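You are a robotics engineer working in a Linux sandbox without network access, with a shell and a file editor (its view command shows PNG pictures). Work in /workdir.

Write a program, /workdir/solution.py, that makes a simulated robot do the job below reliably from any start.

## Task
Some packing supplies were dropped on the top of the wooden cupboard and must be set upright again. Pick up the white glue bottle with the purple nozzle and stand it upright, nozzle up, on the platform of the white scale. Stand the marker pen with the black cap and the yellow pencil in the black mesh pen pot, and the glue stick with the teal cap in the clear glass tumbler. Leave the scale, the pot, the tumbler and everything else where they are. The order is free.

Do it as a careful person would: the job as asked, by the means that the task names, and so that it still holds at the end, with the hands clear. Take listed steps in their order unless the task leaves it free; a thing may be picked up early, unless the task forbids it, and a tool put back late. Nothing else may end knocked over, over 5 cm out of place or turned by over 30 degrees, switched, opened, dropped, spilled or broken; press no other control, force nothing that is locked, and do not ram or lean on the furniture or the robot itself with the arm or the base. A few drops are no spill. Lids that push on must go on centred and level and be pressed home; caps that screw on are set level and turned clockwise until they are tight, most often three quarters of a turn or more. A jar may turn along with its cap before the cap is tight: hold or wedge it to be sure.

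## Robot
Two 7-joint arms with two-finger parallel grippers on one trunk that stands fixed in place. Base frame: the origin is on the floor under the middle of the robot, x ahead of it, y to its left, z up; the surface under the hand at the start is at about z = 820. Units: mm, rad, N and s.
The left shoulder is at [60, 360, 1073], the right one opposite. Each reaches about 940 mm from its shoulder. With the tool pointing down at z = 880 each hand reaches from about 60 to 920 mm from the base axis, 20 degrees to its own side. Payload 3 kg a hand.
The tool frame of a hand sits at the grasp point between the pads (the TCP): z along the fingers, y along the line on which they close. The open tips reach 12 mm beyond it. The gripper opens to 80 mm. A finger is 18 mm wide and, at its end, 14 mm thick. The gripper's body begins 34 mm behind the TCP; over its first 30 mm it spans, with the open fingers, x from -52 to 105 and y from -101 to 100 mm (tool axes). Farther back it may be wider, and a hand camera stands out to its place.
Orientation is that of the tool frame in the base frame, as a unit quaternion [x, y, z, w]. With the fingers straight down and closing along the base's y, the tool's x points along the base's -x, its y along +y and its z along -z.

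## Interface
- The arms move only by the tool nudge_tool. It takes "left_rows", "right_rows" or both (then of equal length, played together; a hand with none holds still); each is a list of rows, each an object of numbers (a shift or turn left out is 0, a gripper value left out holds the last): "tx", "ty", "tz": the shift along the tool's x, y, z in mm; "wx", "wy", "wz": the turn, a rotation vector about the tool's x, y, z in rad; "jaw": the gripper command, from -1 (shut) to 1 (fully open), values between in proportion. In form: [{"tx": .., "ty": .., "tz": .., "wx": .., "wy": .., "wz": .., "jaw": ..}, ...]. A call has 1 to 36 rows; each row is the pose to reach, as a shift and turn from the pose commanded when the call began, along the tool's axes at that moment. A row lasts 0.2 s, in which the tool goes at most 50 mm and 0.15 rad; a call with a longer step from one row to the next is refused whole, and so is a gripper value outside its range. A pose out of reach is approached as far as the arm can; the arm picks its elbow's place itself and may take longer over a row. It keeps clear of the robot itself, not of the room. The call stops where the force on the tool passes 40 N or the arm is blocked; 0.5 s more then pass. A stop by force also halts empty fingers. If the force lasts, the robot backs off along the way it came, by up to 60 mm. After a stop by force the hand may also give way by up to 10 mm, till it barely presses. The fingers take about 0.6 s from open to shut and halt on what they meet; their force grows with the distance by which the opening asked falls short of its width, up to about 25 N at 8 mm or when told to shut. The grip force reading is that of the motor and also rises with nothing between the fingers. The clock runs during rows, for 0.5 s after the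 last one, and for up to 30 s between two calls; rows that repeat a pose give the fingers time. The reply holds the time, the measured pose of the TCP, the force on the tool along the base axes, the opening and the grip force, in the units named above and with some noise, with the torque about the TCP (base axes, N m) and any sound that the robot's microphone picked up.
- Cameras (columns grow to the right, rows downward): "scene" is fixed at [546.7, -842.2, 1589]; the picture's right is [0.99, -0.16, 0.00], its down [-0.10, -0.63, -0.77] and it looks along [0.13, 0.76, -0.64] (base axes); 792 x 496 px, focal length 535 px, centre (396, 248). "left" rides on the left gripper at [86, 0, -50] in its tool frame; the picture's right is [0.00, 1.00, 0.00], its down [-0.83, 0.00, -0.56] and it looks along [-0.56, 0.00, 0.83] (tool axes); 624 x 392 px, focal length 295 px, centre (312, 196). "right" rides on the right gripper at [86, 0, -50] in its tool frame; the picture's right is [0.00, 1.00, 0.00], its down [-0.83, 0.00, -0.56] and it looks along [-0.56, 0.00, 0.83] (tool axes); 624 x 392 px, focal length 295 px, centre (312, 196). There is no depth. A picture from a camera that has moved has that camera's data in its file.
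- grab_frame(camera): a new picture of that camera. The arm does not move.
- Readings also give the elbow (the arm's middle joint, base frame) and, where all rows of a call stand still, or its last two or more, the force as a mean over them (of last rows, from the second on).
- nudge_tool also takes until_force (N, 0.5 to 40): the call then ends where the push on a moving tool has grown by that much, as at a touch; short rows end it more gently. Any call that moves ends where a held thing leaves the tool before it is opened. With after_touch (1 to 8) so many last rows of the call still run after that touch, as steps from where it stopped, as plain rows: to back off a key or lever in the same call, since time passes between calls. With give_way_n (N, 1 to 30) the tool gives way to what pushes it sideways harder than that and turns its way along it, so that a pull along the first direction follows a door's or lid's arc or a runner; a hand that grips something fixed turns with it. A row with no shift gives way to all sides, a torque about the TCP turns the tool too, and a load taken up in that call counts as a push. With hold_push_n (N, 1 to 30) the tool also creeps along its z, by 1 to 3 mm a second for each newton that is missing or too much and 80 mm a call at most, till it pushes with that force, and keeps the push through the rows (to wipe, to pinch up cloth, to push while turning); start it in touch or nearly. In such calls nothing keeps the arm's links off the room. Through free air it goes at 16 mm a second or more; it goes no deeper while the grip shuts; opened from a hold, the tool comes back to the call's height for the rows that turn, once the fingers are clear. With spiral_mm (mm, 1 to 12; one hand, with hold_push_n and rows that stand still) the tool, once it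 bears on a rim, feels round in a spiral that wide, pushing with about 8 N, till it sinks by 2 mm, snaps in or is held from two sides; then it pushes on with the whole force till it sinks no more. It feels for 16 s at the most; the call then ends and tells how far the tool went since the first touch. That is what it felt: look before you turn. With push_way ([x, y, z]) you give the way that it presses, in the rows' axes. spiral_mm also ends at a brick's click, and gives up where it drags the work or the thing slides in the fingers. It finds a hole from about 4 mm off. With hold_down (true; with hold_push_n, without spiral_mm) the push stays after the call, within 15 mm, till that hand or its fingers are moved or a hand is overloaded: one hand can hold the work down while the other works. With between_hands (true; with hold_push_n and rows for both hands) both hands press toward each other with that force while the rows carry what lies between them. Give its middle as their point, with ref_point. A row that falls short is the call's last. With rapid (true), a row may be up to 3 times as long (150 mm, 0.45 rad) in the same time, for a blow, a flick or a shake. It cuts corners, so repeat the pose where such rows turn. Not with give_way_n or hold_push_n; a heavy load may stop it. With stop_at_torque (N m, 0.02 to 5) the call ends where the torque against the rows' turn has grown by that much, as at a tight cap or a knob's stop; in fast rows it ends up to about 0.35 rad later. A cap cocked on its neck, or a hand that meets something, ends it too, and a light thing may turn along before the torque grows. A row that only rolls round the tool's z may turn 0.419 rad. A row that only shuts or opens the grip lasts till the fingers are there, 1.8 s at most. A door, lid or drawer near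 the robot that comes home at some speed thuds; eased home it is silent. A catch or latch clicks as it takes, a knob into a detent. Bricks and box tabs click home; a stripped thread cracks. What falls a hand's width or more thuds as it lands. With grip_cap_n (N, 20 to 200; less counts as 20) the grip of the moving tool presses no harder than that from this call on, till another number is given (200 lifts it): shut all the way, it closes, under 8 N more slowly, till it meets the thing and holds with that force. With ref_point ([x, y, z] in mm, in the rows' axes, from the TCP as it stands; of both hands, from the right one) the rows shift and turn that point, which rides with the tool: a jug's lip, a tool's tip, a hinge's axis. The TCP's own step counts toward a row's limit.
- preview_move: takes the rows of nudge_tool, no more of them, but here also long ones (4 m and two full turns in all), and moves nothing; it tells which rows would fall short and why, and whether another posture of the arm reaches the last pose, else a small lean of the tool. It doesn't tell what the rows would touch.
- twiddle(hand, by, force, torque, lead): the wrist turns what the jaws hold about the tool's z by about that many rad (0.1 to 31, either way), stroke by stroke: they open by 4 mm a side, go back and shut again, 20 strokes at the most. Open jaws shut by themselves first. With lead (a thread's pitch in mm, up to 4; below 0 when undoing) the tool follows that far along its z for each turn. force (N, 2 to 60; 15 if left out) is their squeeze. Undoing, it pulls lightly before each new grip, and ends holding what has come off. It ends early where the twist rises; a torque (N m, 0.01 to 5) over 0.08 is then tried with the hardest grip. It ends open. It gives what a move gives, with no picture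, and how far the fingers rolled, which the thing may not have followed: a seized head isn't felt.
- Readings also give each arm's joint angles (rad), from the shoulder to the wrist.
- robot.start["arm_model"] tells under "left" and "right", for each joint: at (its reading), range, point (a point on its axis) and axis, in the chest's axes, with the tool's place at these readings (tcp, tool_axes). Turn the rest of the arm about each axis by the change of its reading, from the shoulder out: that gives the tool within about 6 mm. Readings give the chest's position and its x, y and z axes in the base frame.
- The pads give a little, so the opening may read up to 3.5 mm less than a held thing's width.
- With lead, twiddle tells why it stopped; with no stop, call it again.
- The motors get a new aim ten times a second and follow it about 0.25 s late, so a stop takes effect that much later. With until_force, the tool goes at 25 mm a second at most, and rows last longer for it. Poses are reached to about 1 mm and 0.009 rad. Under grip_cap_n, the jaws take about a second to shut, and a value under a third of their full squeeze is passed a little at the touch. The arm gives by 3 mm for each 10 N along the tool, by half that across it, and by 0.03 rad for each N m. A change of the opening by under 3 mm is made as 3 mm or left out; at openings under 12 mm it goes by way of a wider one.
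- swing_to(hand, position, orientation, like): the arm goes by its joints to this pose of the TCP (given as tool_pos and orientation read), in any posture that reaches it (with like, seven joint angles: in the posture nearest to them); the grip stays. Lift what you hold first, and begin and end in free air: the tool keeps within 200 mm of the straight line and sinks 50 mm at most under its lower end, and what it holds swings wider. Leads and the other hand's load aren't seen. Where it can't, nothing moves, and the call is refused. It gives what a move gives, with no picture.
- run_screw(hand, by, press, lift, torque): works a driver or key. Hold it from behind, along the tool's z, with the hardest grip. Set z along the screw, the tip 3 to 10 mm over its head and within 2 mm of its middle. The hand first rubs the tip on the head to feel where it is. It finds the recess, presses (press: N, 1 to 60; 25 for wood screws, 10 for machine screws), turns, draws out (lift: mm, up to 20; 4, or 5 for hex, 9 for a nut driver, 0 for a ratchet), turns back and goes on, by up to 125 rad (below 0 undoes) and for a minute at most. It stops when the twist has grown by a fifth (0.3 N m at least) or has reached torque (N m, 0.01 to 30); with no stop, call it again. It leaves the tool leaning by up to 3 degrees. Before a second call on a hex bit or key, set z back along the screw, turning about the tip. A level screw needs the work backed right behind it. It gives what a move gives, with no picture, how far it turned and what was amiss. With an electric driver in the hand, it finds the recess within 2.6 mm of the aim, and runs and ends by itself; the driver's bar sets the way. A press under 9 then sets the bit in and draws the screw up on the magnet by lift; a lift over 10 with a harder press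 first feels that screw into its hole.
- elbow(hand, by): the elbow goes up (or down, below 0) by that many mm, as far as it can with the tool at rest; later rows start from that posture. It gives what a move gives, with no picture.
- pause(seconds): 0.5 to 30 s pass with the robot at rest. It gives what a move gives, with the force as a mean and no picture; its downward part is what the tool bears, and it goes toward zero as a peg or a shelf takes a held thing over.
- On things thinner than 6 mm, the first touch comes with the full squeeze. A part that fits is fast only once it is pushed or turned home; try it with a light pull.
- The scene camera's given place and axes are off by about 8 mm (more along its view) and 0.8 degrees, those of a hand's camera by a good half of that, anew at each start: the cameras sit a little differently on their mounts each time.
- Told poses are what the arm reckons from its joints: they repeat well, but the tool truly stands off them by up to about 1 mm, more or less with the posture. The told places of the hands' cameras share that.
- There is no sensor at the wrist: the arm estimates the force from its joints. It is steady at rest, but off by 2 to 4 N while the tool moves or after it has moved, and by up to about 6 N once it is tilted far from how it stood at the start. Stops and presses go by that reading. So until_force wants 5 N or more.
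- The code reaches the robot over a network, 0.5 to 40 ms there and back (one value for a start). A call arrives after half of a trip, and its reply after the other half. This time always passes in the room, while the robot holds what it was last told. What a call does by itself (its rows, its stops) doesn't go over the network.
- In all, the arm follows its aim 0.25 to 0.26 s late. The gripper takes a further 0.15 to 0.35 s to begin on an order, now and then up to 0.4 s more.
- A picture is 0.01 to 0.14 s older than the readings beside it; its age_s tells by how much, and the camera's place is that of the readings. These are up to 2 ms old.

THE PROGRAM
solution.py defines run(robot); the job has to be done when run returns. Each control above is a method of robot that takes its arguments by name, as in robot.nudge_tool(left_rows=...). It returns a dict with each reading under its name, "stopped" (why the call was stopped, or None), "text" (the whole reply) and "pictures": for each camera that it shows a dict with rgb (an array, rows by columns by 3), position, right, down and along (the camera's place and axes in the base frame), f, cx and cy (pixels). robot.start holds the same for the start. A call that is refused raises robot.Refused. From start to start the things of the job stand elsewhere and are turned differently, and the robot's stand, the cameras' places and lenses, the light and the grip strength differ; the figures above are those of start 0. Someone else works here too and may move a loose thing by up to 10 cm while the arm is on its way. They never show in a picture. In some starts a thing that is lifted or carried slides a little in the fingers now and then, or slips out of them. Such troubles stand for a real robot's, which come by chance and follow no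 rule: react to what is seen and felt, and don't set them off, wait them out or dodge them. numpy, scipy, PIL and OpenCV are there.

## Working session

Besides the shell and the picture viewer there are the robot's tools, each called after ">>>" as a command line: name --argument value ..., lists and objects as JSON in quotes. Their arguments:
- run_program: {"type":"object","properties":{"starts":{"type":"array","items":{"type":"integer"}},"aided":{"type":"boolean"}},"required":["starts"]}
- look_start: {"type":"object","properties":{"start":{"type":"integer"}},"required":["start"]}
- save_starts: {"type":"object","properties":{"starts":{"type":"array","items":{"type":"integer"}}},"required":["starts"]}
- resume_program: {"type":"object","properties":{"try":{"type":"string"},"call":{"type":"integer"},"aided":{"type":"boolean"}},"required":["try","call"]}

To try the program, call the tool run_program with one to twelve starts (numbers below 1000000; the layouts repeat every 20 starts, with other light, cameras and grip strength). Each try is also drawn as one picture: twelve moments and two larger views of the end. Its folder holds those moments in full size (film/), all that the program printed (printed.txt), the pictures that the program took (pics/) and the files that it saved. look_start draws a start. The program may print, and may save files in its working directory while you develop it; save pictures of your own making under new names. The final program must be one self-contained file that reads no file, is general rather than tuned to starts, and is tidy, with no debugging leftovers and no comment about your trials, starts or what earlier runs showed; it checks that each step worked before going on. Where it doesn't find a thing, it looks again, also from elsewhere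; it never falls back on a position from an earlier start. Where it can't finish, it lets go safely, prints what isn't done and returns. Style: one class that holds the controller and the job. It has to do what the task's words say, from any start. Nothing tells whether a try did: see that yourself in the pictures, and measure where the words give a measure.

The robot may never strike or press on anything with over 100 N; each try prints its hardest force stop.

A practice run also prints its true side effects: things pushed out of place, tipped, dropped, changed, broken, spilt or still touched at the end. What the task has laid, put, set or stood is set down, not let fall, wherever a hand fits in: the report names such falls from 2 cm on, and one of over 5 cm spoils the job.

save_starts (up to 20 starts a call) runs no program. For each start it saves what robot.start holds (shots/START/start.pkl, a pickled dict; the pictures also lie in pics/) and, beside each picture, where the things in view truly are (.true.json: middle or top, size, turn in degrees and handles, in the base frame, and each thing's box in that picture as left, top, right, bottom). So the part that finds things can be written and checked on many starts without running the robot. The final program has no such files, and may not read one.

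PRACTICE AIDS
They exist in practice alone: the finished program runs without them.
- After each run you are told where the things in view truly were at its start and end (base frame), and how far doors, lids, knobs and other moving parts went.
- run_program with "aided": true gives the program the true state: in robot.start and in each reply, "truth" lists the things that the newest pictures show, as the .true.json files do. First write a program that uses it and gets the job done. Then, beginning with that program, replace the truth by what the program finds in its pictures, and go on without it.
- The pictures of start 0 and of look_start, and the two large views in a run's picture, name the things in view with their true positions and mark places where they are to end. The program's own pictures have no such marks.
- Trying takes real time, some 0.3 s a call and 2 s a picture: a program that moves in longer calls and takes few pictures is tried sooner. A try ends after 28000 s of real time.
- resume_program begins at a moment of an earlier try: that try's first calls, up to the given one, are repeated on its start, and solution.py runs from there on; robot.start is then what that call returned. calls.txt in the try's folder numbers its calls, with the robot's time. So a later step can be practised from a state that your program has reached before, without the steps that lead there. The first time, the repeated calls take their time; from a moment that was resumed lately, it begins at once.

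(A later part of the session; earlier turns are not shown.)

```bash
cd /workdir/dev; cat p2_plan.py
```

```text
# ---------------------------------------------------------------- the robot's body

# Balls (x, y, z, radius) in the tool frame; a finger's y counts outward from the face of its pad.
FINGER = np.array([(x, y, 10.5, 1) for x in (-8, 8) for y in (1, 13)]
                  + [(-2, 7, 4.5, 7), (2, 7, 4.5, 7), (-5, 11, -4, 4), (5, 11, -4, 4),
                     (0, 10, -8, 9.5), (0, 13, -18, 11.5), (0, 15, -29, 12)], float)
PALM = np.array([(0, y, -56, 25) for y in np.linspace(-78, 78, 7)] + [(0, y, -82, 29) for y in (-75, -38, 38, 75)]
                + [(x, y, -47, 14) for x in (-7, 7) for y in (-88, 88)]
                + [(-40, y, z, 17) for y in (-6, 6) for z in (-52, -70)]
                + [(91, 0, -65, 24), (62, 0, -78, 13), (40, 0, -86, 13), (0, -95, -105, 22),
                   (-42, 42, -130, 36), (0, 0, -120, 48), (0, 0, -165, 58), (0, 0, -220, 75)], float)
# Balls along the arm: between which two joints, how far along, radius.
LINKS = np.array([(1, 2, 0.6, 90), (2, 3, 0.5, 100), (3, 4, 0.25, 90), (3, 4, 0.5, 85), (3, 4, 0.75, 90),
                  (4, 5, 0, 95)])
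FINGERS = np.arange(2 * len(FINGER) + len(PALM)) < 2 * len(FINGER)
WRIST, ARM_GAP = 207.0, 15.0
RESTING_JOINTS = np.array([0.0, -0.3, 0.0, 1.6, 0.0, 1.6, -0.8])
JOINT_CARE = np.array([1.0, 1.0, 1.5, 0.3, 0.7, 0.5, 0.1])
SEEDS = RESTING_JOINTS + np.array([(0, 0, 0, 0, q5, 0, q7) for q5 in (-1, 1) for q7 in (-1.5, 1.5)])
SPOKES = unit(np.delete(np.stack(combinations(*[(-1, 0, 1)] * 3), -1), 13, 0))


def hand_balls(width):
    """The balls of both fingers at this opening, then those of the rest of the hand."""
    finger = FINGER + np.multiply.outer(np.asarray(width)[..., None] / 2, (0, 1, 0, 0))
    return np.concatenate([finger, finger * (1, -1, 1, 1), np.broadcast_to(PALM, finger.shape[:-2] + PALM.shape)], -2)


def placed(pose, balls):
    """Balls given in a pose's frame, in the frame that holds the pose."""
    middles = moved(pose, balls[..., :3])
    return np.concatenate([middles, np.broadcast_to(balls[..., 3:], middles.shape[:-1] + (1,))], -1)


def link_balls(joints):
    """The balls along an arm whose joints are at these places."""
    a, b = (joints[..., LINKS[:, k].astype(int), :] for k in (0, 1))
    middles = a + (b - a) * LINKS[:, 2:3]
    return np.concatenate([middles, np.broadcast_to(LINKS[:, 3:], middles.shape[:-1] + (1,))], -1)


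def skin(balls):
    """Points on these balls."""
    return (balls[:, None, :3] + balls[:, None, 3:] * SPOKES).reshape(-1, 3)


def make_arm(model, chest, camera):
    """An arm's kinematics in the base frame; camera is the pose of its camera in the tool frame."""
    axes, tool = unit(model["axis"]), np.array(model["tool_axes"], float)
    cross = np.array([np.cross(np.eye(3), axis) for axis in axes])
    low, high = np.array(model["range"], float).T
    return Record(at=np.array(model["at"], float), low=low, high=high, points=np.array(model["point"]) + chest,
                  axes=axes, cross=cross, camera=camera, tool=frame(np.array(model["tcp"]) + chest, tool[2], tool[0]))


def forward(arm, postures):
    """The tool's poses, the joints' places and the joints' axes for rows of joint angles."""
    angles = postures - arm.at
    turns = np.eye(3) + np.sin(angles)[..., None, None] * arm.cross
    turns += (1 - np.cos(angles))[..., None, None] * (arm.cross @ arm.cross)
    pose, points, axes = np.tile(np.eye(4), (len(postures), 1, 1)), [], []
    spin, shift = np.tile(np.eye(3), (len(postures), 1, 1)), 0
    for j in range(7):
        points.append(spin @ arm.points[j] + shift)
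        axes.append(spin @ arm.axes[j])
        spin = spin @ turns[:, j]
        shift = points[j] - spin @ arm.points[j]
    pose[:, :3, :3], pose[:, :3, 3] = spin, shift
    return pose @ arm.tool, np.stack(points, 1), np.stack(axes, 1)


def jacobian(tools, points, axes):
    return np.swapaxes(np.concatenate([np.cross(axes, tools[:, None, :3, 3] - points) / 300, axes], -1), 1, 2)


def solve(arm, goals, postures, steps=30, relax=True):
    """Postures near the given ones that put the tool at the goals, and which of them do.

    With relax the spare freedom takes the joints away from their stops; else they move as little as they can."""
    for step in range(steps + 1):
        tools, points, axes = forward(arm, postures)
        spin = Rotation.from_matrix(goals[:, :3, :3] @ np.swapaxes(tools[:, :3, :3], 1, 2)).as_rotvec()
        miss = np.hstack([(goals - tools)[:, :3, 3] / 300, spin])
        if step == steps:
            return postures, length(miss) < 0.004
        slope, drift = jacobian(tools, points, axes), np.zeros_like(postures)
        if relax and step < steps - 4:
            drift = 0.1 * JOINT_CARE * (RESTING_JOINTS - postures) + 0.5 * (
                np.maximum(arm.low + 0.7 - postures, 0) - np.maximum(postures - arm.high + 0.7, 0))
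        miss = miss * np.minimum(1, 0.6 / (length(miss) + 1e-9))[:, None] - (slope @ drift[..., None])[..., 0]
        pull = np.linalg.solve(slope @ np.swapaxes(slope, 1, 2) + 0.002 * np.eye(6), miss[..., None])
        postures = np.clip(postures + drift + (pull * slope).sum(1), arm.low + 0.05, arm.high - 0.05)


def strain(arm, postures):
    """The cost of postures; it grows near the joints' stops and where the arm loses a direction of motion."""
    slope = jacobian(*forward(arm, postures))
    mobility = np.sqrt(np.abs(np.linalg.eigvalsh(slope @ np.swapaxes(slope, 1, 2))[:, 0]))
    margin = np.minimum(postures - arm.low, arm.high - postures)
    cost = (np.maximum(0.55 - margin, 0) ** 2).sum(1) * 30 + np.maximum(0.25 - mobility, 0) ** 2 * 150
    cost += 0.2 * (JOINT_CARE * (postures - RESTING_JOINTS) ** 2).sum(1)
    return np.where((margin.min(1) > 0.17) & (mobility > 0.06) & (postures[:, 3] > 0.6), cost, np.inf)


def reach_cost(arm, tools):
    """A quick guess at how hard these poses are to reach."""
    far = length(tools[..., :3, 3] - WRIST * tools[..., :3, 2] - arm.points[0])
    return np.where((far < 795) & (tools[..., 2, 2] < 0.12), np.maximum(far - 690, 0) ** 2 / 2500, np.inf)


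def best_postures(world, hand, tools):
    """For each pose of the tool the best posture found and its cost."""
    arm, now = world.arms[hand], world.postures[hand]
    seeds = np.vstack([SEEDS, now])
    postures, fits = solve(arm, np.repeat(tools, len(seeds), 0), np.tile(seeds, (len(tools), 1)))
    cost = np.full(len(postures), np.inf)
    gap = clearance(world, link_balls(forward(arm, postures[fits])[1]))
    cost[fits] = strain(arm, postures[fits]) + tightness(gap) + 0.25 * length(postures[fits] - now)
    best = cost.reshape(-1, len(seeds)).argmin(1) + len(seeds) * np.arange(len(tools))
    return postures[best], cost[best]


# ---------------------------------------------------------------- keeping clear

def clearance(world, balls, touching=False):
    """How far each set of balls stays from everything. Those marked as touching may touch the top or the scale."""
    points, radius = balls[..., :3], balls[..., 3]
    x, y, height = points[..., 0], points[..., 1], points[..., 2] - world.z
    cells = [(x - ROOM_X[0]) / CELL, (y - ROOM_Y[0]) / CELL, height / CELL - 0.5]
    gap = ndimage.map_coordinates(world.clutter, cells, order=1, mode="nearest")
    gap = np.hypot(gap, np.maximum(ROOM_X[0] - x, 0) + np.maximum(height - ROOM_HEIGHT, 0)) - world.caution
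    gap = np.minimum(gap, np.minimum(world.x[1] + 4 - x, np.minimum(y - world.y[0], world.y[1] - y) + 200))
    support = np.maximum(height, world.x[0] - 40 - x)
    for name, pose in world.poses.items():
        if name in SHAPES:
            gap = np.minimum(gap, thing_gap(SHAPES[name], pose, points))
        elif name in CUPS:
            ring = np.hypot(x - pose[0, 3], y - pose[1, 3]) - CUPS[name].radius
            gap = np.minimum(gap, np.hypot(ring, np.maximum(height - CUPS[name].height, 0)) - 2)
        else:
            beside = np.abs((points - pose[:3, 3]) @ pose[:3, :2]) - SCALE.half
            over, rise = beside.max(-1) < 0, height - SCALE.height
            support = np.where(over, rise, support)
            gap = np.minimum(gap, np.where(over, np.inf, np.hypot(length(np.maximum(beside, 0)), np.maximum(rise, 0))))
    if world.other is not None and gap.size:
        apart = cdist(points.reshape(-1, 3), world.other[:, :3]) - world.other[:, 3]
        gap = np.minimum(gap, apart.min(1).reshape(gap.shape) - ARM_GAP)
    support = np.where(touching & (support - radius > -0.8), np.inf, support)
    return (np.minimum(gap, support) - radius).min(-1)


def clearance_at(world, poses, balls, touching=False):
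    """The clearance of balls at each of many poses, worked out in parts to spare memory."""
    parts = np.array_split(poses, 1 + len(poses) // 250)
    return np.concatenate([clearance(world, placed(part, balls), touching) for part in parts])


def tightness(gap):
    """The cost of passing things by that gap."""
    return np.where(gap > 1, 8 * np.exp(-np.abs(gap) / 5) + 2 * np.exp(-np.abs(gap) / 25), np.inf)


def without(world, name):
    return altered(world, poses={other: pose for other, pose in world.poses.items() if other != name})


def front_limit(world, carrying, ends):
    """The least x for the tool between these two poses: what is carried stays over the top."""
    return min(world.x[0] + 80 if carrying else 340, ends[:, 0, 3].min())


def swing_is_safe(world, arm, start, end, load, carrying):
    """Whether an arm keeps clear and near the straight line while it swings from one posture to another."""
    postures = np.linspace(start, end, 6 + int(25 * np.abs(end - start).max()))
    tools, joints, _ = forward(arm, postures)
    balls, path = np.concatenate([placed(tools, load), link_balls(joints)], 1), tools[:, :3, 3]
    gap, gone = clearance(world, balls), np.r_[0, length(np.diff(balls[:, :len(load), :3], axis=0)).mean(1).cumsum()]
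    need = np.minimum(np.minimum(gap[0] + 0.1 * gone, gap[-1] + 0.1 * (gone[-1] - gone)) - 3, 35)
    front = front_limit(world, carrying, tools[[0, -1]]) - 15
    return ((gap > need).all() and length(path - np.linspace(path[0], path[-1], len(path))).max() < 140
            and path[:, 2].min() > path[[0, -1], 2].min() - 30 and path[:, 0].min() > front)


def route(world, hand, goal, load, carrying, spread, stride):
    """Postures, a stride apart at most, by which an arm can swing to the goal posture, or None."""
    arm, start, random = world.arms[hand], world.postures[hand], np.random.default_rng(0)
    if length(goal - start) < stride and swing_is_safe(world, arm, start, goal, load, carrying):
        return [goal]
    nodes = start + (goal - start) * np.clip(random.uniform(-0.2, 1.2, (1500, 1)), 0, 1)
    nodes += random.normal(size=nodes.shape) * random.uniform(0.05, spread, (len(nodes), 1))
    ends = np.tile([start, goal], (100, 1))
    retreats = shifted(forward(arm, ends)[0], spread * random.normal((-150, 0, 100), 200, (len(ends), 3)))
    nodes[:3 * len(ends):3] = solve(arm, retreats, ends, 4, relax=False)[0]
    tools, joints, _ = forward(arm, nodes)
    good = np.minimum(clearance_at(world, tools, load), clearance(world, link_balls(joints))) > 40
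    good &= (np.minimum(nodes - arm.low, arm.high - nodes).min(1) > 0.2) & (nodes[:, 3] > 0.6)
    good &= tools[:, 0, 3] > front_limit(world, carrying, forward(arm, ends[:2])[0])
    good &= tools[:, 2, 3] < world.z + (330 if carrying else 550)
    nodes = np.vstack([start, goal, nodes[good][:120]])
    apart, passed = cdist(nodes, nodes), {}
    effort = np.where(apart < stride, apart ** 1.2 + 0.5, np.inf)
    for _ in range(700):
        before, path = dijkstra(effort, indices=0, return_predecessors=True)[1], [1]
        if before[1] < 0:
            return None
        while path[0] != 0:
            path.insert(0, before[path[0]])
        for a, b in zip(path, path[1:]):
            if (a, b) not in passed:
                passed[a, b] = swing_is_safe(world, arm, nodes[a], nodes[b], load, carrying)
            if not passed[a, b]:
                effort[a, b] = np.inf
                break
        else:
            return list(nodes[path[1:]])
    return None


def hidden_share(world, places, targets):
    """For each place of a camera: the share of the targets that it can't see."""
    sights = targets + np.linspace(0.06, 0.9, 20)[:, None, None, None] * (places[:, None] - targets)
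    sights = np.concatenate([sights, np.zeros(sights.shape[:-1] + (1,))], -1)
    return (clearance(world, np.moveaxis(sights, 0, 2)) < 0).mean(1)


def vantages(world, hand, places, costs, target, load):
    """Postures, best first, in which a hand's camera looks at the target from one of these places."""
    arm = world.arms[hand]
    cameras = frame(places[:, None], (target - places)[:, None], heading(np.arange(5, 360, 30)))
    cameras[..., :3, :3] = cameras[..., :3, :3] @ turn([-0.15, 0, 0])
    tools = (cameras @ np.linalg.inv(arm.camera)).reshape(-1, 4, 4)
    cost = np.repeat(costs, cameras.shape[1]) + reach_cost(arm, tools) + np.where(tools[:, 0, 3] > 400, 0, np.inf)
    live = np.isfinite(cost)
    cost[live] += tightness(clearance_at(world, tools[live], load) - 38)
    order = [k for k in np.argsort(cost)[:120] if np.isfinite(cost[k])]
    if not order:
        return []
    postures, effort = best_postures(world, hand, tools[order])
    effort += cost[order] + 0.5 * length(postures - world.postures[hand])
    return [postures[k] for k in np.argsort(effort)[:4] if np.isfinite(effort[k])]


# ---------------------------------------------------------------- grasps and moves

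def make_grasps(name):
    """Ways to hold a thing: the tool's pose in the thing's frame, the width held and a cost."""
    shape, grasps = SHAPES[name], []
    for along, roll, bite, cost in HOLDS[name]:
        width = 2 * length(heading(roll)[:2] * (half_width(shape, along), half_width(shape, along, 2)))
        for slant, side in zip(*combinations(SLANTS, (1, -1))):
            out, back = heading(roll + 90), heading(roll + 90, slant)
            depth = max(11.5 * (back @ out) + 9 * abs(back[2]) - bite, 0)
            pose = frame(along * UP + depth * out, -back, side * np.cross(heading(roll), back))
            balls = placed(pose, hand_balls([width + 12, width]))
            gap = thing_gap(shape, np.eye(4), balls[..., :3]) - balls[..., 3]
            if gap[0].min() > 1.5 and gap[1].min() > -1.5:
                grasps.append(Record(pose=pose, width=width, cost=cost))
    return grasps


def rolled(shape, pose):
    """The poses that a shape can't be told from."""
    angles = np.arange(0, 360, 15 if shape.round else 180)
    if shape.round:
        pose = frame(pose[:3, 3], pose[:3, 2], np.cross(UP, pose[:3, 2]) + (1e-6, 0, 0))
    return pose @ frame(np.zeros(3), UP, heading(angles))


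def thing_balls(shape):
    """Balls that fill a shape."""
    along = np.linspace(-1, 1, 13) * shape.half
    wide, thick = half_width(shape, along), half_width(shape, along, 2)
    along = np.clip(along, thick - shape.half, shape.half - thick)
    return np.vstack([np.stack([side * (wide - thick), 0 * along, along, thick], 1) for side in (1, -1)[shape.round:]])


def way_free(world, name, pose):
    """The short first shift by which a thing best comes free of its neighbours."""
    sides = np.vstack([np.zeros(3), 6 * heading(np.arange(0, 360, 45)), 12 * heading(np.arange(0, 360, 45))])
    steps = sides[:, None] + np.array([15, 35, 60, 90])[:, None] * UP
    gap = clearance(world, placed(shifted(pose, steps), thing_balls(SHAPES[name])), True).min(1)
    return sides[np.argmax(np.minimum(gap, 7) - 0.2 * length(sides))] + 15 * UP


def along_way(poses, ways):
    """Poses all along ways that each consist of two shifts from a pose."""
    steps = np.concatenate([np.linspace(0, ways[:, 0], 3)[:-1], np.linspace(ways[:, 0], ways[:, 1], 6)])
    return shifted(poses, steps)


def rate_strokes(world, hand, name, options, rise):
    """Completes options for taking (rise None) or setting down a thing, and adds to their cost.

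    Each gets the jaws' opening, the ways of the empty and of the loaded hand, and the posture in which to enter."""
    arm, each, taking = world.arms[hand], np.arange(len(options)), rise is None
    tools, things = (np.array([getattr(option, key) for option in options]) for key in ("tool", "thing"))
    widths, back = np.array([option.grasp.width for option in options]), -tools[:, :3, 2]

    def rate(way, balls):
        gaps = clearance(world, placed(along_way(tools, way), balls), FINGERS)
        return tightness(gaps.min(0)) + 0.5 * tightness(gaps[-1] - 12)

    empty = np.stack([45 * back, HOVER * back if taking else 70 * back + 55 * UP], 1)
    plays = np.array([13, 7] if taking else [13, 7, 4.5])[:, None]
    openings = np.minimum(widths + 2 * plays, 80)
    opened = np.array([rate(empty, hand_balls(opening)) for opening in openings]) + 6 / plays
    first = np.broadcast_to(way_free(world, name, things[0]) if taking else 15 * UP, back.shape)
    ends = [LIFT * UP, LIFT * unit(UP + 3 * back)] if taking else [(rise - 15) * UP]
    ways = np.array([np.stack([first, first + end], 1) for end in ends])
    loaded = np.array([rate(way, hand_balls(widths)) for way in ways])
    if taking:
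        gaps = [clearance(world, placed(along_way(things, way)[2:], thing_balls(SHAPES[name]))).min(0) for way in ways]
        loaded[1] += 1 + 0.5 * np.maximum(np.minimum(gaps[0], 10) - gaps[1], 0) ** 2
    opening, full = openings[opened.argmin(0), each], ways[loaded.argmin(0), each]
    postures, cost = best_postures(world, hand, tools)
    inward = np.linspace(0.2, 0.8, 4)[:, None, None] * tools[:, :3, 3] * (0, -1, 0) + full[:, 1]
    walled = clearance(world, placed(shifted(tools, inward), PALM[-3:])).min(0) < -15
    cost += opened.min(0) + 0.5 * loaded.min(0) + 8 * walled
    for way in (full, empty) if taking else (empty, full):
        entry = postures
        for poses in along_way(tools, way)[2:]:
            entry, fits = solve(arm, poses, entry, 3, relax=False)
            cost += np.where(fits & (clearance(world, link_balls(forward(arm, entry)[1])) > 0), 0, np.inf)
        cost += 0.3 * strain(arm, entry)
    for k, option in enumerate(options):
        option.cost += cost[k]
        option.opening, option.empty, option.loaded, option.entry = opening[k], empty[k], full[k], entry[k]


def lever(things, tools):
    """How far the heavy bottle's weight acts from the line on which the fingers close."""
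    arm = things[..., :3, 3] + BOTTLE_BALANCE * things[..., :3, 2] - tools[..., :3, 3]
    return (np.cross(arm, UP) * tools[..., :3, 1]).sum(-1)


def lifted(name, option):
    """The grasp that a way of taking leads to: held far from its balance, the bottle swings down between the pads."""
    pull = lever(option.thing, option.tool)
    if name != "glue bottle" or abs(pull) < LONGEST_LEVER:
        return option.grasp
    swings = frame(np.zeros(3), heading(0, -np.sign(pull) * np.arange(0, 90, 3)), (1, 0, 0))
    things = option.tool @ swings @ np.linalg.inv(option.grasp.pose)
    thing = things[np.argmax(np.abs(lever(things, option.tool)) < 0.8 * LONGEST_LEVER)]
    return altered(option.grasp, pose=np.linalg.inv(thing) @ option.tool)


def handicap(world, name, things, tools, taking):
    """The cost of a slanting tool, of a pose like one that has failed, and of the bottle's twist on the pads."""
    cost = (tilt_of(-tools[..., :3, 2]) / 70) ** 4
    for failed in world.failed:
        cost += 4 * (length(moved(tools - failed, 100 * np.eye(3))).max(-1) < 35)
    if name == "glue bottle":
        share = np.abs(lever(things, tools)) / LONGEST_LEVER
        cost += np.where(share < 1, 4.5 * share ** 4, 25 if taking else np.inf)
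    return cost


def options_for(world, hand, name, groups, grasps, rise=None, bias=0.0, tries=3, most=350):
    """For each group of poses of a thing and each grasp: the best way to take it (rise None) or set it down there."""
    world, found = without(world, name), {}
    if not len(groups) or not grasps:
        return found
    tools = groups[:, None] @ np.array([grasp.pose for grasp in grasps])[:, None]
    least = np.array([grasp.width + (12 if rise is None else 9) for grasp in grasps])[:, None]
    least = np.broadcast_to(least, tools.shape[:3])
    plain = handicap(world, name, groups[:, None], tools, rise is None) + bias
    plain += 0.5 * np.array([grasp.cost for grasp in grasps])[:, None]
    x, y, z, height = np.moveaxis(tools[..., 2, :], -1, 0)
    tips = height + 11.5 * z - 9 * np.abs(x) - (least / 2 + 13) * np.abs(y)
    short = np.maximum(world.z - tips, 0)
    if rise:
        tools, plain = shifted(tools, short[..., None] * UP), plain + short
    rough = np.where(short > (10 if rise else 1), np.inf, plain + reach_cost(world.arms[hand], tools))
    for g, live in enumerate(np.isfinite(rough).swapaxes(0, 1)):
        poses, balls = tools[:, g][live], hand_balls(least[0, g, 0])
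        for way in (0 * UP, 70 * (UP if rise else -poses[:, :3, 2])):
            rough[:, g][live] += tightness(clearance_at(world, shifted(poses, way), balls, FINGERS))
    ranked = np.argsort(rough, -1)[..., :tries]
    rough = (np.take_along_axis(rough, ranked, -1) + 1.5 * np.arange(ranked.shape[-1])).reshape(len(groups), -1)
    rough += 2 * rough.argsort().argsort()
    picks = [np.unravel_index(k, ranked.shape) for k in rough.argsort(None)[:most] if np.isfinite(rough.flat[k])]
    options = [Record(hand=hand, key=(s, g), grasp=grasps[g], thing=groups[s, k], tool=tools[s, g, k],
                      cost=plain[s, g, k]) for s, g, k in ((s, g, ranked[s, g, rank]) for s, g, rank in picks)]
    if options:
        rate_strokes(world, hand, name, options, rise)
    for option in sorted(options, key=lambda option: -option.cost):
        if np.isfinite(option.cost):
            found[option.key] = option
    return found


def corrected(world, name, option):
    """A way of taking a thing, made to suit where the thing has now been found; None if little of it would be left."""
    poses = rolled(SHAPES[name], world.poses[name])
    bias = 20 * length(poses[:, :3, 0] - option.thing[:3, 0])
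    fresh = altered(option, thing=poses[bias.argmin()], tool=poses[bias.argmin()] @ option.grasp.pose)
    if length(moved(fresh.tool - option.tool, hand_balls(option.opening)[FINGERS, :3])).max() > 3:
        fresh = options_for(world, option.hand, name, poses[None], [option.grasp], None, bias).get((0, 0))
    return fresh if fresh and length(moved(fresh.tool - option.tool, PALM[:, :3])).max() < 30 else None


def goal_poses(world, name):
    """Poses in which a thing may be let go at its home, their costs, and from how high it has to come down."""
    shape, home = SHAPES[name], world.poses[HOMES[name]]
    if HOMES[name] not in CUPS:
        return on_pan(world, home, np.arange(0, 360, 10)), 0.0, SETTING
    cup, pen = CUPS[HOMES[name]], HOMES[name] == "pen pot"
    offsets = np.vstack([np.zeros(3)] + [far * heading(np.arange(0, 360, 60)) for far in ((10, 21) if pen else (10,))])
    which, spin, lean = combinations(range(len(offsets)), np.arange(0, 360, 15), (8, 17) if pen else (0,))
    axes = heading(spin - 90, lean)
    middles = home[:3, 3] + offsets[which] + axes * (shape.half - 0.5 * cup.height)
    poses, rise = resting(shape, frame(middles, axes, heading(spin)), world.z + cup.floor), cup.height + 30
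    way = shifted(poses[:, None], np.linspace(0, rise, 12)[:, None] * UP)
    gap = clearance(without(world, name), placed(way, thing_balls(shape)), True).min(1)
    return poses[gap > 3], 2 * tightness(gap[gap > 3] - 2), rise


def spare_poses(world, name):
    """Groups of poses on the free part of the top where a thing can wait for another grasp, and their costs."""
    shape, others, front = SHAPES[name], without(world, name), world.x[0]
    spots = level_grid(world.z, 20, (front + 70, front + 300), (-460, 461)).reshape(-1, 3)
    headroom = clearance(others, np.c_[spots + 60 * UP, np.zeros(len(spots))][:, None], True)
    merit = np.minimum(headroom, 110) - 0.08 * np.abs(spots[:, 1]) - 0.1 * np.abs(spots[:, 0] - front - 160)
    aims = [(heading(a), heading(a + 90)) for a in range(0, 360, 30)]
    if HOMES[name] != "pen pot":
        aims += [(UP, heading(a)) for a in range(0, 1 if shape.round else 180, 45)]
    chosen = []
    for axis, across in aims:
        poses = resting(shape, frame(spots, axis, across), world.z)
        balls = placed(poses, thing_balls(shape))
        room = np.minimum(clearance(without(others, "scale"), balls, True), balls[..., 0].min(1) - front - 35)
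        room[clearance(others, balls + (0, 0, 12, 12), True) < 0] = 0
        left = np.where(room > 15, merit + np.minimum(room, 50), -np.inf)
        for _ in range(14 if axis[2] and shape.round else 7):
            if np.isfinite(left.max()):
                chosen.append(poses[left.argmax()])
                left = np.where(length(spots - spots[left.argmax()]) < 75, -np.inf, left)
    costs = [5 * (name == "glue stick" and pose[2, 2] < 0.5) + 4 * ramp(pose[0, 3] - front, 130, 60) for pose in chosen]
    return np.array([rolled(shape, pose) for pose in chosen]), np.reshape(costs, (-1, 1, 1))


def cheapest(name, options, count=40):
    """The best of these options, the grasps that they lead to and their costs."""
    best = sorted(options.values(), key=lambda option: option.cost)[:count]
    return best, [lifted(name, option) for option in best], np.array([option.cost for option in best])[:, None]


def plan_move(world, name):
    """The next move for a thing, or None: how to take it, whether it then goes home, and how to set it down."""
    poses, bias, rise = goal_poses(world, name)
    present, takes, ends, plans = rolled(SHAPES[name], world.poses[name]), {}, {}, []
    for hand in HANDS:
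        takes[hand] = options_for(world, hand, name, present[None], GRASPS[name], tries=6)
        ends[hand] = options_for(world, hand, name, poses[None], GRASPS[name], rise, bias, tries=8)
        taken, grasps, costs = cheapest(name, takes[hand])
        puts = options_for(world, hand, name, poses[None], grasps, rise, costs + bias, tries=8)
        plans += [Record(cost=put.cost, take=taken[g], home=True, put=put) for (_, g), put in puts.items()]
    easiest = sum(min((o.cost for hand in HANDS for o in side[hand].values()), default=0) for side in (takes, ends))
    if min((plan.cost for plan in plans), default=np.inf) > easiest + DETOUR:
        spare, waiting = spare_poses(world, name)
        onward = np.full(len(spare), np.inf)
        for hand in HANDS:
            _, grasps, costs = cheapest(name, ends[hand])
            for (s, _), take in options_for(world, hand, name, spare, grasps, None, costs, 2).items():
                onward[s] = min(onward[s], take.cost)
        for hand in HANDS:
            taken, grasps, costs = cheapest(name, takes[hand])
            puts = options_for(world, hand, name, spare, grasps, SETTING, costs + waiting + onward[:, None, None], 2)
            plans += [Record(cost=put.cost + DETOUR / 2, take=taken[g], home=False, put=put)
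                      for (_, g), put in puts.items()]
    return min(plans, key=lambda plan: plan.cost, default=None)


GRASPS = {name: make_grasps(name) for name in SHAPES}
```

```bash
cd /workdir/dev; cat p1b_scene.py; cat fake.py; cat ed.py; cat stub.py; cat mk.sh
```

```text
def find_scale(views, z, x, y, step=2.5):
    """The pose of the scale, its x axis pointing from the display to the pan, and how well it fits."""
    grid = level_grid(z + SCALE.height, step, (x[0] - 150, x[1] + 150), (y[0] - 150, y[1] + 150))
    white = np.subtract(*level_map(views, [WHITE, WOOD], grid))
    cells = np.moveaxis(np.mgrid[-60:61, -60:61], 0, -1) * step

    def match(angle):
        inset = (SCALE.half - np.abs(cells @ turn(np.radians(angle) * UP)[:2, :2])).min(-1)
        kernel = np.clip(inset / step, -1, 1) * ramp(inset, -14, -10) * np.where(inset > 12, 0.15, 1)
        score = cv2.filter2D(white, -1, kernel / np.abs(kernel).sum(), borderType=cv2.BORDER_CONSTANT)
        return score.max(), angle, peaks(score, 1, 1)[0]

    rough = max(match(angle) for angle in range(0, 180, 6))[1]
    score, angle, (r, c) = max(match(rough + change) for change in range(-3, 4))
    pose = frame(np.r_[grid[r, c, :2], z], UP, heading(angle))
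    deck = moved(pose, level_grid(SCALE.height, 5, (-85, 86), (-60, 61)))
    detail = np.abs(np.diff(level_map(views, [LIGHT], deck)[0], axis=1))
    return frame(pose[:3, 3], UP, pose[:3, 0] * np.sign(detail[:4].sum() - detail[-4:].sum() + 1e-9)), score


def floor_under(world, pose):
    """The height of what a thing in this pose would rest on."""
    for name, base in world.poses.items():
        off = (pose[:3, 3] - base[:3, 3]) @ base[:3, :2]
        if name in CUPS and length(off) < CUPS[name].radius and pose[2, 3] < world.z + CUPS[name].height:
            return world.z + CUPS[name].floor
        if name == "scale" and (np.abs(off) < SCALE.half).all():
            return world.z + SCALE.height
    return world.z


def on_pan(world, scale, spins):
    """Poses of the bottle standing in the middle of the scale's pan."""
    poses = frame(scale[:3, 3] + SCALE.pan_shift * scale[:3, 0], UP, heading(spins))
    return resting(SHAPES["glue bottle"], poses, world.z + SCALE.height)


def home_poses(world, name):
    """Poses in which a thing may have come to rest at its home."""
    shape, home, ways = SHAPES[name], world.poses[HOMES[name]], np.arange(0, 360, 30)
    if HOMES[name] == "scale":
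        return list(on_pan(world, home, ways[:6]))
    if HOMES[name] == "tumbler":
        return [resting(shape, home, world.z + CUPS["tumbler"].floor)]
    foot, axes = home[:3, 3] - (35 - half_width(shape, -shape.half)) * heading(ways), heading(ways, 30)
    return list(resting(shape, frame(foot + shape.half * axes, axes, UP), world.z + CUPS["pen pot"].floor))


def guess_poses(world, name, views, x, y):
    """Poses from which to fit a thing within these ranges."""
    shape, wide, middle = SHAPES[name], SHAPES[name].half + 10, np.array([np.mean(x), np.mean(y), world.z])
    x, y = (x[0] - wide, x[1] + wide), (y[0] - wide, y[1] + wide)
    guesses = search(shape, views, world.z, x, y, shows_depth(views, middle))
    if name == "pencil":
        guesses += [shifted(guess, -13 * guess[:3, 2]) @ np.diag([1, -1, -1, 1]) for guess in guesses[:3]]
    if not shape.round:
        guesses += [guess @ frame(np.zeros(3), UP, heading(roll)) for guess in guesses[:2] for roll in (45, 90, 135)]
    home = world.poses.get(HOMES[name])
    return guesses + (home_poses(world, name) if home is not None and length(home[:3, 3] - middle) < 130 else [])


def in_a_wall(world, shape, pose):
    """Whether a shape that lies in this pose would pass through the wall of a cup."""
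    spine = moved(pose, np.outer(np.linspace(-0.9, 0.9, 40), shape.half * UP))
    spine = spine[spine[:, 2] < world.z + 50, :2]
    gaps = [length(spine - world.poses[cup][:2, 3]) - CUPS[cup].radius for cup in CUPS.keys() & world.poses.keys()]
    return tilt_of(pose[:3, 2]) > 60 and (np.abs(gaps) < 2).any()


def find(world, name, views, x, y):
    """The likeliest pose of a thing within these ranges, and how well it fits. What is known of it is given credit."""
    known = world.poses.get(name)
    if name == "scale":
        pose, quality = find_scale(views, world.z, x, y)
        about_face = known is not None and pose[:3, 0] @ known[:3, 0] < -0.8
        return pose @ np.diag([-1, -1, 1, 1]) if about_face else pose, quality
    if name in CUPS:
        return find_cup(name, views, world.z, x, y, world.poses)

    def best(guesses, expected):
        fits = [settle(SHAPES[name], guess, views, floor_under(world, guess), expected) for guess in guesses]
        fits = [(pose, quality - 0.3 * in_a_wall(world, SHAPES[name], pose)) for pose, quality in fits]
        return max(fits, key=lambda fitted: fitted[1])

    found = best(guess_poses(world, name, views, x, y), False)
    if known is not None:
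        pose, quality = best([known] + (home_poses(world, name) if is_home(world, name) else []), True)
        if quality > found[1] - 0.05:
            return pose, quality + 0.12
    return found


def solid(name, pose):
    """Points whose hull covers a thing."""
    if name in SHAPES:
        return moved(pose, SHAPES[name].points[:, ::2].reshape(-1, 3))
    if name in CUPS:
        ring = heading(np.arange(0, 360, 15)) * (CUPS[name].radius + 2)
        return moved(pose, np.vstack([ring, ring + (CUPS[name].height + 4) * UP]))
    return moved(pose, np.stack(combinations((-1, 1), (-1, 1), (0, 1)), -1) * np.r_[SCALE.half, SCALE.height])


def is_home(world, name, pose=None):
    """Whether a thing stands where it belongs, as it was last found or in the given pose."""
    pose, home = world.poses.get(name) if pose is None else pose, world.poses.get(HOMES[name])
    if pose is None or home is None:
        return False
    tilt, low = tilt_of(pose[:3, 2]), lowest(SHAPES[name], pose) - world.z
    if HOMES[name] in CUPS:
        foot = pose[:3, 3] - np.sign(pose[2, 2]) * SHAPES[name].half * pose[:3, 2]
        inside = length((foot - home[:3, 3])[:2]) < CUPS[HOMES[name]].radius + 6
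        return inside and min(tilt, 180 - tilt) < 50 and low < 35
    off = (pose[:3, 3] - home[:3, 3]) @ home[:3, :2] - (SCALE.pan_shift, 0)
    return tilt < 10 and np.abs(off).max() < SCALE.pan_half - 33 and abs(low - SCALE.height) < 12


# ---------------------------------------------------------------- the cupboard and its clutter

def find_top(views, z, step=2.0):
    """The ranges of x and y that the cupboard's top covers."""
    grid = level_grid(z, step)
    wood, light = level_map(views, [WOOD, LIGHT], grid)
    xs, ys = grid[:, 0, 0].astype(float), grid[0, :, 1].astype(float)
    middle = np.abs(ys) < 400
    back = xs[np.flatnonzero(np.percentile(wood[:, middle], 75, axis=1) > 0.5)[-1]]
    edge = np.abs(np.median(light[3:, middle] - light[:-3, middle], axis=1))
    front = xs[2 + np.argmax(edge * (xs[3:] > back - 550) * (xs[3:] < back - 350))]
    across = ys[np.percentile(wood[(xs > back - 200) & (xs < back)], 75, axis=0) > 0.5]
    return (front, back), (across[0], across[-1])


def agreement(views, z):
    """Over a level grid: how well the views agree on the pattern there (1 at best)."""
    grid, total, power, count = level_grid(z, 3.0), 0, 0, 0
    for view in views:
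        there = covered(altered(view, clear=view.clear * (1 - view.known)), grid, 1.5)[..., None].astype(np.float32)
        tones = draped(view, tones_of(view, [LIGHT, RED, BLUE]), grid)
        fine, broad = (cv2.GaussianBlur(tones * there, (0, 0), blur)
                       / (cv2.GaussianBlur(there, (0, 0), blur)[..., None] + 1e-3) for blur in (0.7, 2))
        pattern = (fine - broad) * there
        total, power, count = total + pattern, power + pattern ** 2, count + there
    shared, whole = (cv2.GaussianBlur(a.sum(-1), (0, 0), 7) for a in (total ** 2 - power, power * (count - 1)))
    return shared / (whole + 1e-6)


def find_flat(views, z):
    """Over a level grid: where a pattern lies flat on the top, as on paper or in a shadow."""
    level, *higher = (agreement(views, z + height) for height in (0.5, 12, 28))
    return (level > np.maximum(np.max(higher, 0) + 0.15, 0.4)).astype(np.uint8)


def nearby_median(value, sure):
    """At each pixel the median of value nearby, taken from the sure pixels."""
    filled = np.where(sure > 0.5, value, nearby_mean(value, sure))
    low, span = filled.min(), np.ptp(filled) / 255 + 1e-6
    return cv2.medianBlur(((filled - low) / span).astype(np.uint8), 71) * span + low


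def backdrop(view, world, flat):
    """For each pixel of a view: 1 where it shows the bare top or wall, -1 where it shows a strange thing, else 0."""
    spot = on_level(view, np.moveaxis(np.indices(view.clear.shape)[::-1], 0, -1), world.z)
    x, y = spot[..., 0], spot[..., 1]
    inset = np.minimum(world.x[1] - x, np.minimum(y - world.y[0], world.y[1] - y))
    on_top, on_wall = (x > world.x[0]) & (inset > 8), (x > world.x[0]) & (inset < -8)
    light, red, blue = cv2.split(cv2.GaussianBlur(tones_of(view, [LIGHT, RED, BLUE]), (0, 0), 1.0))
    sure = view.clear * on_top * ramp(tones_of(view, WOOD), 0.7, 1)
    odd = (red - blue < 0.78 * nearby_median(red - blue, sure)) | (blue < -0.55)
    detail = np.abs(light - cv2.GaussianBlur(light, (0, 0), 2))
    odd |= (light > nearby_median(light, sure) + 0.2) | (detail > 0.045)
    odd &= read(flat, (spot[..., 1::-1] - (ROOM_Y[0], ROOM_X[0])) / 3, cv2.INTER_NEAREST) == 0
    rough = (detail > 0.02) & (inset < -25)
    sure = (view.clear * on_wall * ~rough * (np.hypot(red + 0.065, blue) < 0.1)).astype(np.float32)
    rough |= np.hypot(red - nearby_mean(red, sure, 3), blue - nearby_mean(blue, sure, 3)) > 0.06
    thing = cv2.medianBlur(((on_top & odd | on_wall & rough) * view.clear).astype(np.uint8), 3)
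    strange = cv2.morphologyEx(thing * (1 - view.known), cv2.MORPH_CLOSE, np.ones((13, 13), np.uint8))
    holes, _ = ndimage.label(strange == 0)
    strange |= np.bincount(holes.ravel())[holes] < 3000
    return (view.clear * (x > world.x[0]) * (1.0 - 2 * strange - thing * view.known * (1 - strange))).astype(np.float32)


def count_votes(views, world, flat):
    """For each cell over the top: how many views show the bare top or wall along it, and how many a strange thing."""
    grids = [level_grid(world.z + height, CELL) for height in np.arange(CELL / 2, ROOM_HEIGHT, CELL)]
    votes = 0
    for view in views:
        image = backdrop(view, world, flat)
        said = np.stack([draped(view, image, grid, cv2.INTER_NEAREST) for grid in grids], -1)
        votes = votes + np.array([said > 0, said < 0], np.uint8)
    return votes


def carve(free, taken, back):
    """The cells that may hold a strange thing: views show one along them, and next to none shows none."""
    behind = np.arange(*ROOM_X, CELL) - back
    held = (taken >= 2) & (free <= taken // 4) & (behind < 10)[:, None, None]
    labels, _ = ndimage.label(ndimage.binary_opening(held, np.ones((2, 2, 2))))
    rooted = np.zeros(labels.max() + 1, bool)
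    rooted[labels[:, :, :4]] = True
    rooted[labels[behind > 0]] = True
    held = (rooted | (np.bincount(labels.ravel()) > 600))[labels] & (labels > 0)
    for k in range(1, held.shape[2]):
        held[..., k] |= held[..., k - 1] & (free[..., k] == 0)
    return held


def distances(cells):
    """How far each cell lies from the nearest of these."""
    level = np.array([cv2.distanceTransform(1 - layer, cv2.DIST_L2, cv2.DIST_MASK_PRECISE)
                      for layer in np.moveaxis(cells, -1, 0).astype(np.uint8, order="C")])
    level, heights = np.minimum(level, 999) ** 2, np.arange(len(level), dtype=np.float32)[:, None, None]
    return CELL * np.sqrt(np.stack([(level + (heights - height) ** 2).min(0) for height in heights], -1))
"""kinematic stand-in for the robot; truth-based perception. fake.py L3 R17 ... (layout or random)"""
import sys,time,traceback,numpy as np,sol as M,common
from t3 import world
from debug import d
from scipy.spatial.transform import Rotation as Rot
np.set_printoptions(precision=0,suppress=True,linewidth=200)
M.shows_depth=lambda *a: True
def gap(W,n):
    if n in M.CUPS:
        b=np.array([np.r_[W.poses[n][:2,3],W.z+h,41] for h in(42,55)]); return M.clearance(M.altered(M.without(W,n),caution=-4),b,True)
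    return M.clearance(M.altered(M.without(W,n),caution=-4),M.placed(W.poses[n],M.thing_balls(M.SHAPES[n])),True)
def layout(a):
    k=int(a[1:]); W=world(k%20)
    if a[0]=='L': return W
    r=np.random.default_rng(k); o=W.poses['scale'][:3,3]-[696,250,0]; o[2]=W.z
    for n in('glue stick','marker','glue bottle','tumbler','pen pot'): del W.poses[n]
    def put(n,x,y,ax,need=0):
        for _ in range(500):
            p=o+[r.uniform(*x),r.uniform(*y),0]; A=ax(); P=M.frame(p,A,np.cross([0,1e-3,1],A))
            W.poses[n]=M.resting(M.SHAPES[n],P,W.z) if n in M.SHAPES else P
            S=W.poses['scale']; off=np.abs((M.solid(n,W.poses[n])-S[:3,3])@S[:3,:2])-M.SCALE.half
            if gap(W,n)>need and off.max(1).min()>0 and M.solid(n,W.poses[n])[:,0].min()>W.x[0]-15: return
        raise ValueError(n)
    put('tumbler',(620,955),(-400,-300),lambda:M.UP); put('pen pot',(630,945),(-390,-180),lambda:M.UP)
    put('glue stick',(560,970),(280,665),lambda:M.UP); put('marker',(549,790),(340,670),lambda:M.heading(r.uniform(0,360)))
    for sp in (2,10,25,50,80,120):
        try: put('glue bottle',(718-sp,718+sp),(-358-sp/2,-358+sp/2),lambda:M.heading(92+r.uniform(-1,1)*min(sp,30)),-1); break
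        except ValueError: pass
    return W
class Fake:
    class Refused(Exception): pass
    def __init__(s,W,st,seed):
        s.W=W; s.q=dict(W.postures); s.w={h:80. for h in M.HANDS}; s.held=None; s.start=st; s.r=np.random.default_rng(seed); s.notes=[]; s.n=0; s.low=99
    def tool(s,h): return M.forward(s.W.arms[h],s.q[h][None])[0][0]
    def reply(s,stop=None):
        s.n+=1; r=dict(stopped=stop)
        for h in M.HANDS:
            T=s.tool(h); r.update({h+'_tool_pos':T[:3,3],h+'_orientation':Rot.from_matrix(T[:3,:3]).as_quat(),h+'_joint angles':s.q[h],h+'_width':s.w[h]})
        return r
    def check(s,h,what):
        T,J,_=M.forward(s.W.arms[h],s.q[h][None]); o=M.OTHER[h]; To,Jo,_=M.forward(s.W.arms[o],s.q[o][None])
        W=M.altered(s.W,caution=-10,other=np.vstack([M.placed(To[0],M.hand_balls(s.w[o])),M.link_balls(Jo[0])])-[0,0,0,15])
        B=np.vstack([M.placed(T[0],M.hand_balls(s.w[h])),M.link_balls(J[0])])
        if s.held and s.held[0]==h:
            n=s.held[1]; s.W.poses[n]=T[0]@s.held[2]; W=M.without(W,n)
            if what=='swing': B=np.vstack([B,M.placed(s.W.poses[n],M.thing_balls(M.SHAPES[n]))])
        g=M.clearance(W,B[:,None]+[0,0,0,0],True); 
        if g.min()<(-3.5 if what=='nudge' else 8): s.hit=min(s.hit,(g.min(),what,h,int(g.argmin()),tuple(B[g.argmin(),:3].round())))
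    def done(s,stop=None):
        if s.hit[0]<99: s.notes.append(f'HIT@{s.n} {s.hit[0]:.0f} {s.hit[1:4]} {np.array(s.hit[4])}')
        return s.reply(stop)
    def pause(s,seconds): return s.reply()
    def swing_to(s,hand,position,orientation,like):
        s.hit=(99,)
        for q in np.linspace(s.q[hand],like,25): s.q[hand]=q; s.check(hand,'swing')
        return s.done()
    def nudge_tool(s,until_force=None,**k):
        s.hit=(99,)
        for key,rows in k.items():
            h=key[:-5]; T0=s.tool(h); arm=s.W.arms[h]
            if len(rows)>36: raise s.Refused('too many rows')
            if 'jaw' in rows[0]: s.jaw(h,40*(rows[0]['jaw']+1)); continue
            for r in rows:
                D=np.eye(4); D[:3,3]=[r['tx'],r['ty'],r['tz']]; D[:3,:3]=M.turn([r['wx'],r['wy'],r['wz']]); z0=s.tool(h)[2,3]
                s.q[h]=M.solve(arm,(T0@D)[None],s.q[h][None],5,False)[0][0]; s.check(h,'nudge')
                if until_force and s.held and s.held[0]==h and s.tool(h)[2,3]<z0-.2:
                    n=s.held[1]; P=s.W.poses[n]
                    if M.lowest(M.SHAPES[n],P)<M.floor_under(s.W,P): return s.done('touch')
        return s.done()
    def jaw(s,h,w):
        if w<1:
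            T=s.tool(h); n=min(M.SHAPES,key=lambda n:M.thing_gap(M.SHAPES[n],s.W.poses[n],T[:3,3])); P=s.W.poses[n]; y=P[:3,:3].T@T[:3,1]; a=(T[:3,3]-P[:3,3])@P[:3,2]
            w=2*M.length(y[:2]*[M.half_width(M.SHAPES[n],a),M.half_width(M.SHAPES[n],a,2)])
            g=M.lifted(n,M.Record(thing=P,tool=T,grasp=M.Record(pose=np.linalg.inv(P)@T))); s.held=(h,n,np.linalg.inv(g.pose))
        elif s.held and s.held[0]==h:
            n=s.held[1]; s.held=None; P=s.W.poses[n]; s.W.poses[n]=M.resting(M.SHAPES[n],P,M.floor_under(s.W,P))
            if M.HOMES[n]=='pen pot' and M.is_home(s.W,n): s.rest=n
        s.w[h]=w
class Job(M.Job):
    def __init__(s,W,seed,trouble):
        st=common.load(seed%20); s.F=Fake(W,st,seed); M.Job.__init__(s,s.F); s.trouble=trouble; s.verbose=False
        for h in M.HANDS: W.arms[h].camera=s.world.arms[h].camera
    def note(s,x): s.F.notes.append(x)
    def survey(s):
        W=s.F.W; vars(s.world).update(x=W.x,y=W.y,z=W.z,clutter=W.clutter)
        for n in M.SURE: s.locate(n,[1])
    def snap(s,*h):
        n=getattr(s.F,'rest',None)
        if n:
            c=M.home_poses(s.F.W,n); P=s.F.W.poses[n]; s.F.W.poses[n]=max(c,key=lambda Q:Q[:2,2]@P[:2,2]+.05*s.F.r.normal()); s.F.rest=None
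        return [1]*len(h)
    def learn_clutter(s,v): pass
    def locate(s,n,views,near=None):
        if not views: return False
        s.world.poses[n]=M.shifted(s.F.W.poses[n],np.r_[s.F.r.normal(size=2)*.7,0]); s.last_seen[n]=s.world.poses[n][:3,3]; return True
    def check_grip(s,v):
        h,n,G=s.F.held; 
        if s.F.r.random()<s.trouble:
            T=s.F.tool(h); P=T@G; dz=s.F.r.uniform(3,12); ax=P[:3,2]; mv=-dz*(ax*ax[2]+.3*(M.UP-ax*ax[2])); G=np.linalg.inv(T)@M.shifted(P,mv); s.F.held=(h,n,G)
        s.held.grasp=M.Record(pose=np.linalg.inv(G),width=s.held.grasp.width,cost=0.)
    def check_home(s,n,v): return True
    def aim(s,w,h,p,c,t):
        r=M.Job.aim(s,w,h,p,c,t)
        if not r: s.note(f'aim{"W" if len(p)>100 else ""} {h[0]} {t}')
        return r
    def plan(s,n):
        p=M.Job.plan(s,n)
        if p is None: s.note(f'NONE {n} {s.world.poses[n][:3,3]}')
        else: s.note(f"{n[-6:]}:{p.take.hand[0]}{p.take.cost:.0f}{'H' if p.home else 's'}"+(f'c{s.world.caution:.0f}' if s.world.caution<4 else ''))
        if s.verbose and p: print(s.F.n,n,d(p.take),'->',d(p.put))
        return p
    def take(s,*a):
        r=M.Job.take(s,*a)
        if not r: s.note('miss')
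        return r
    def back_off(s): s.note('BACKOFF '+traceback.format_exc().strip().split('\n')[-1][14:90]); M.Job.back_off(s)
    def let_go(s): s.note('LETGO'); M.Job.let_go(s)
if __name__=='__main__':
    import io,contextlib
    for a in sys.argv[1:]:
        if a=='-v': continue
        t=time.time(); J=Job(layout(a),int(a[1:]),.3); J.verbose='-v' in sys.argv
        with contextlib.redirect_stdout(sys.stdout if J.verbose else io.StringIO()): J.run()
        ok=all(M.is_home(J.F.W,n) for n in M.HOMES)
        print(a,'ok' if ok else 'FAIL',f'{time.time()-t:.0f}s',' | '.join(J.F.notes)[:700],flush=True)
def sub(f,a,b,n=1):
    s=open(f).read(); assert s.count(a)>=1,(f,a[:60]); assert n!=1 or s.count(a)==1,(f,a[:60],s.count(a)); open(f,'w').write(s.replace(a,b))
def between(f,a,b,new):
    s=open(f).read(); i=s.index(a); j=s.index(b,i+1) if b else len(s); open(f,'w').write(s[:i]+new+s[j:])
import sys; sys.path.insert(0,'/workdir/dev')
from debug import run
cd /workdir/dev; cat p1_vision.py p1b_scene.py $(ls p2_plan.py p3_job.py 2>/dev/null) > sol.py
```

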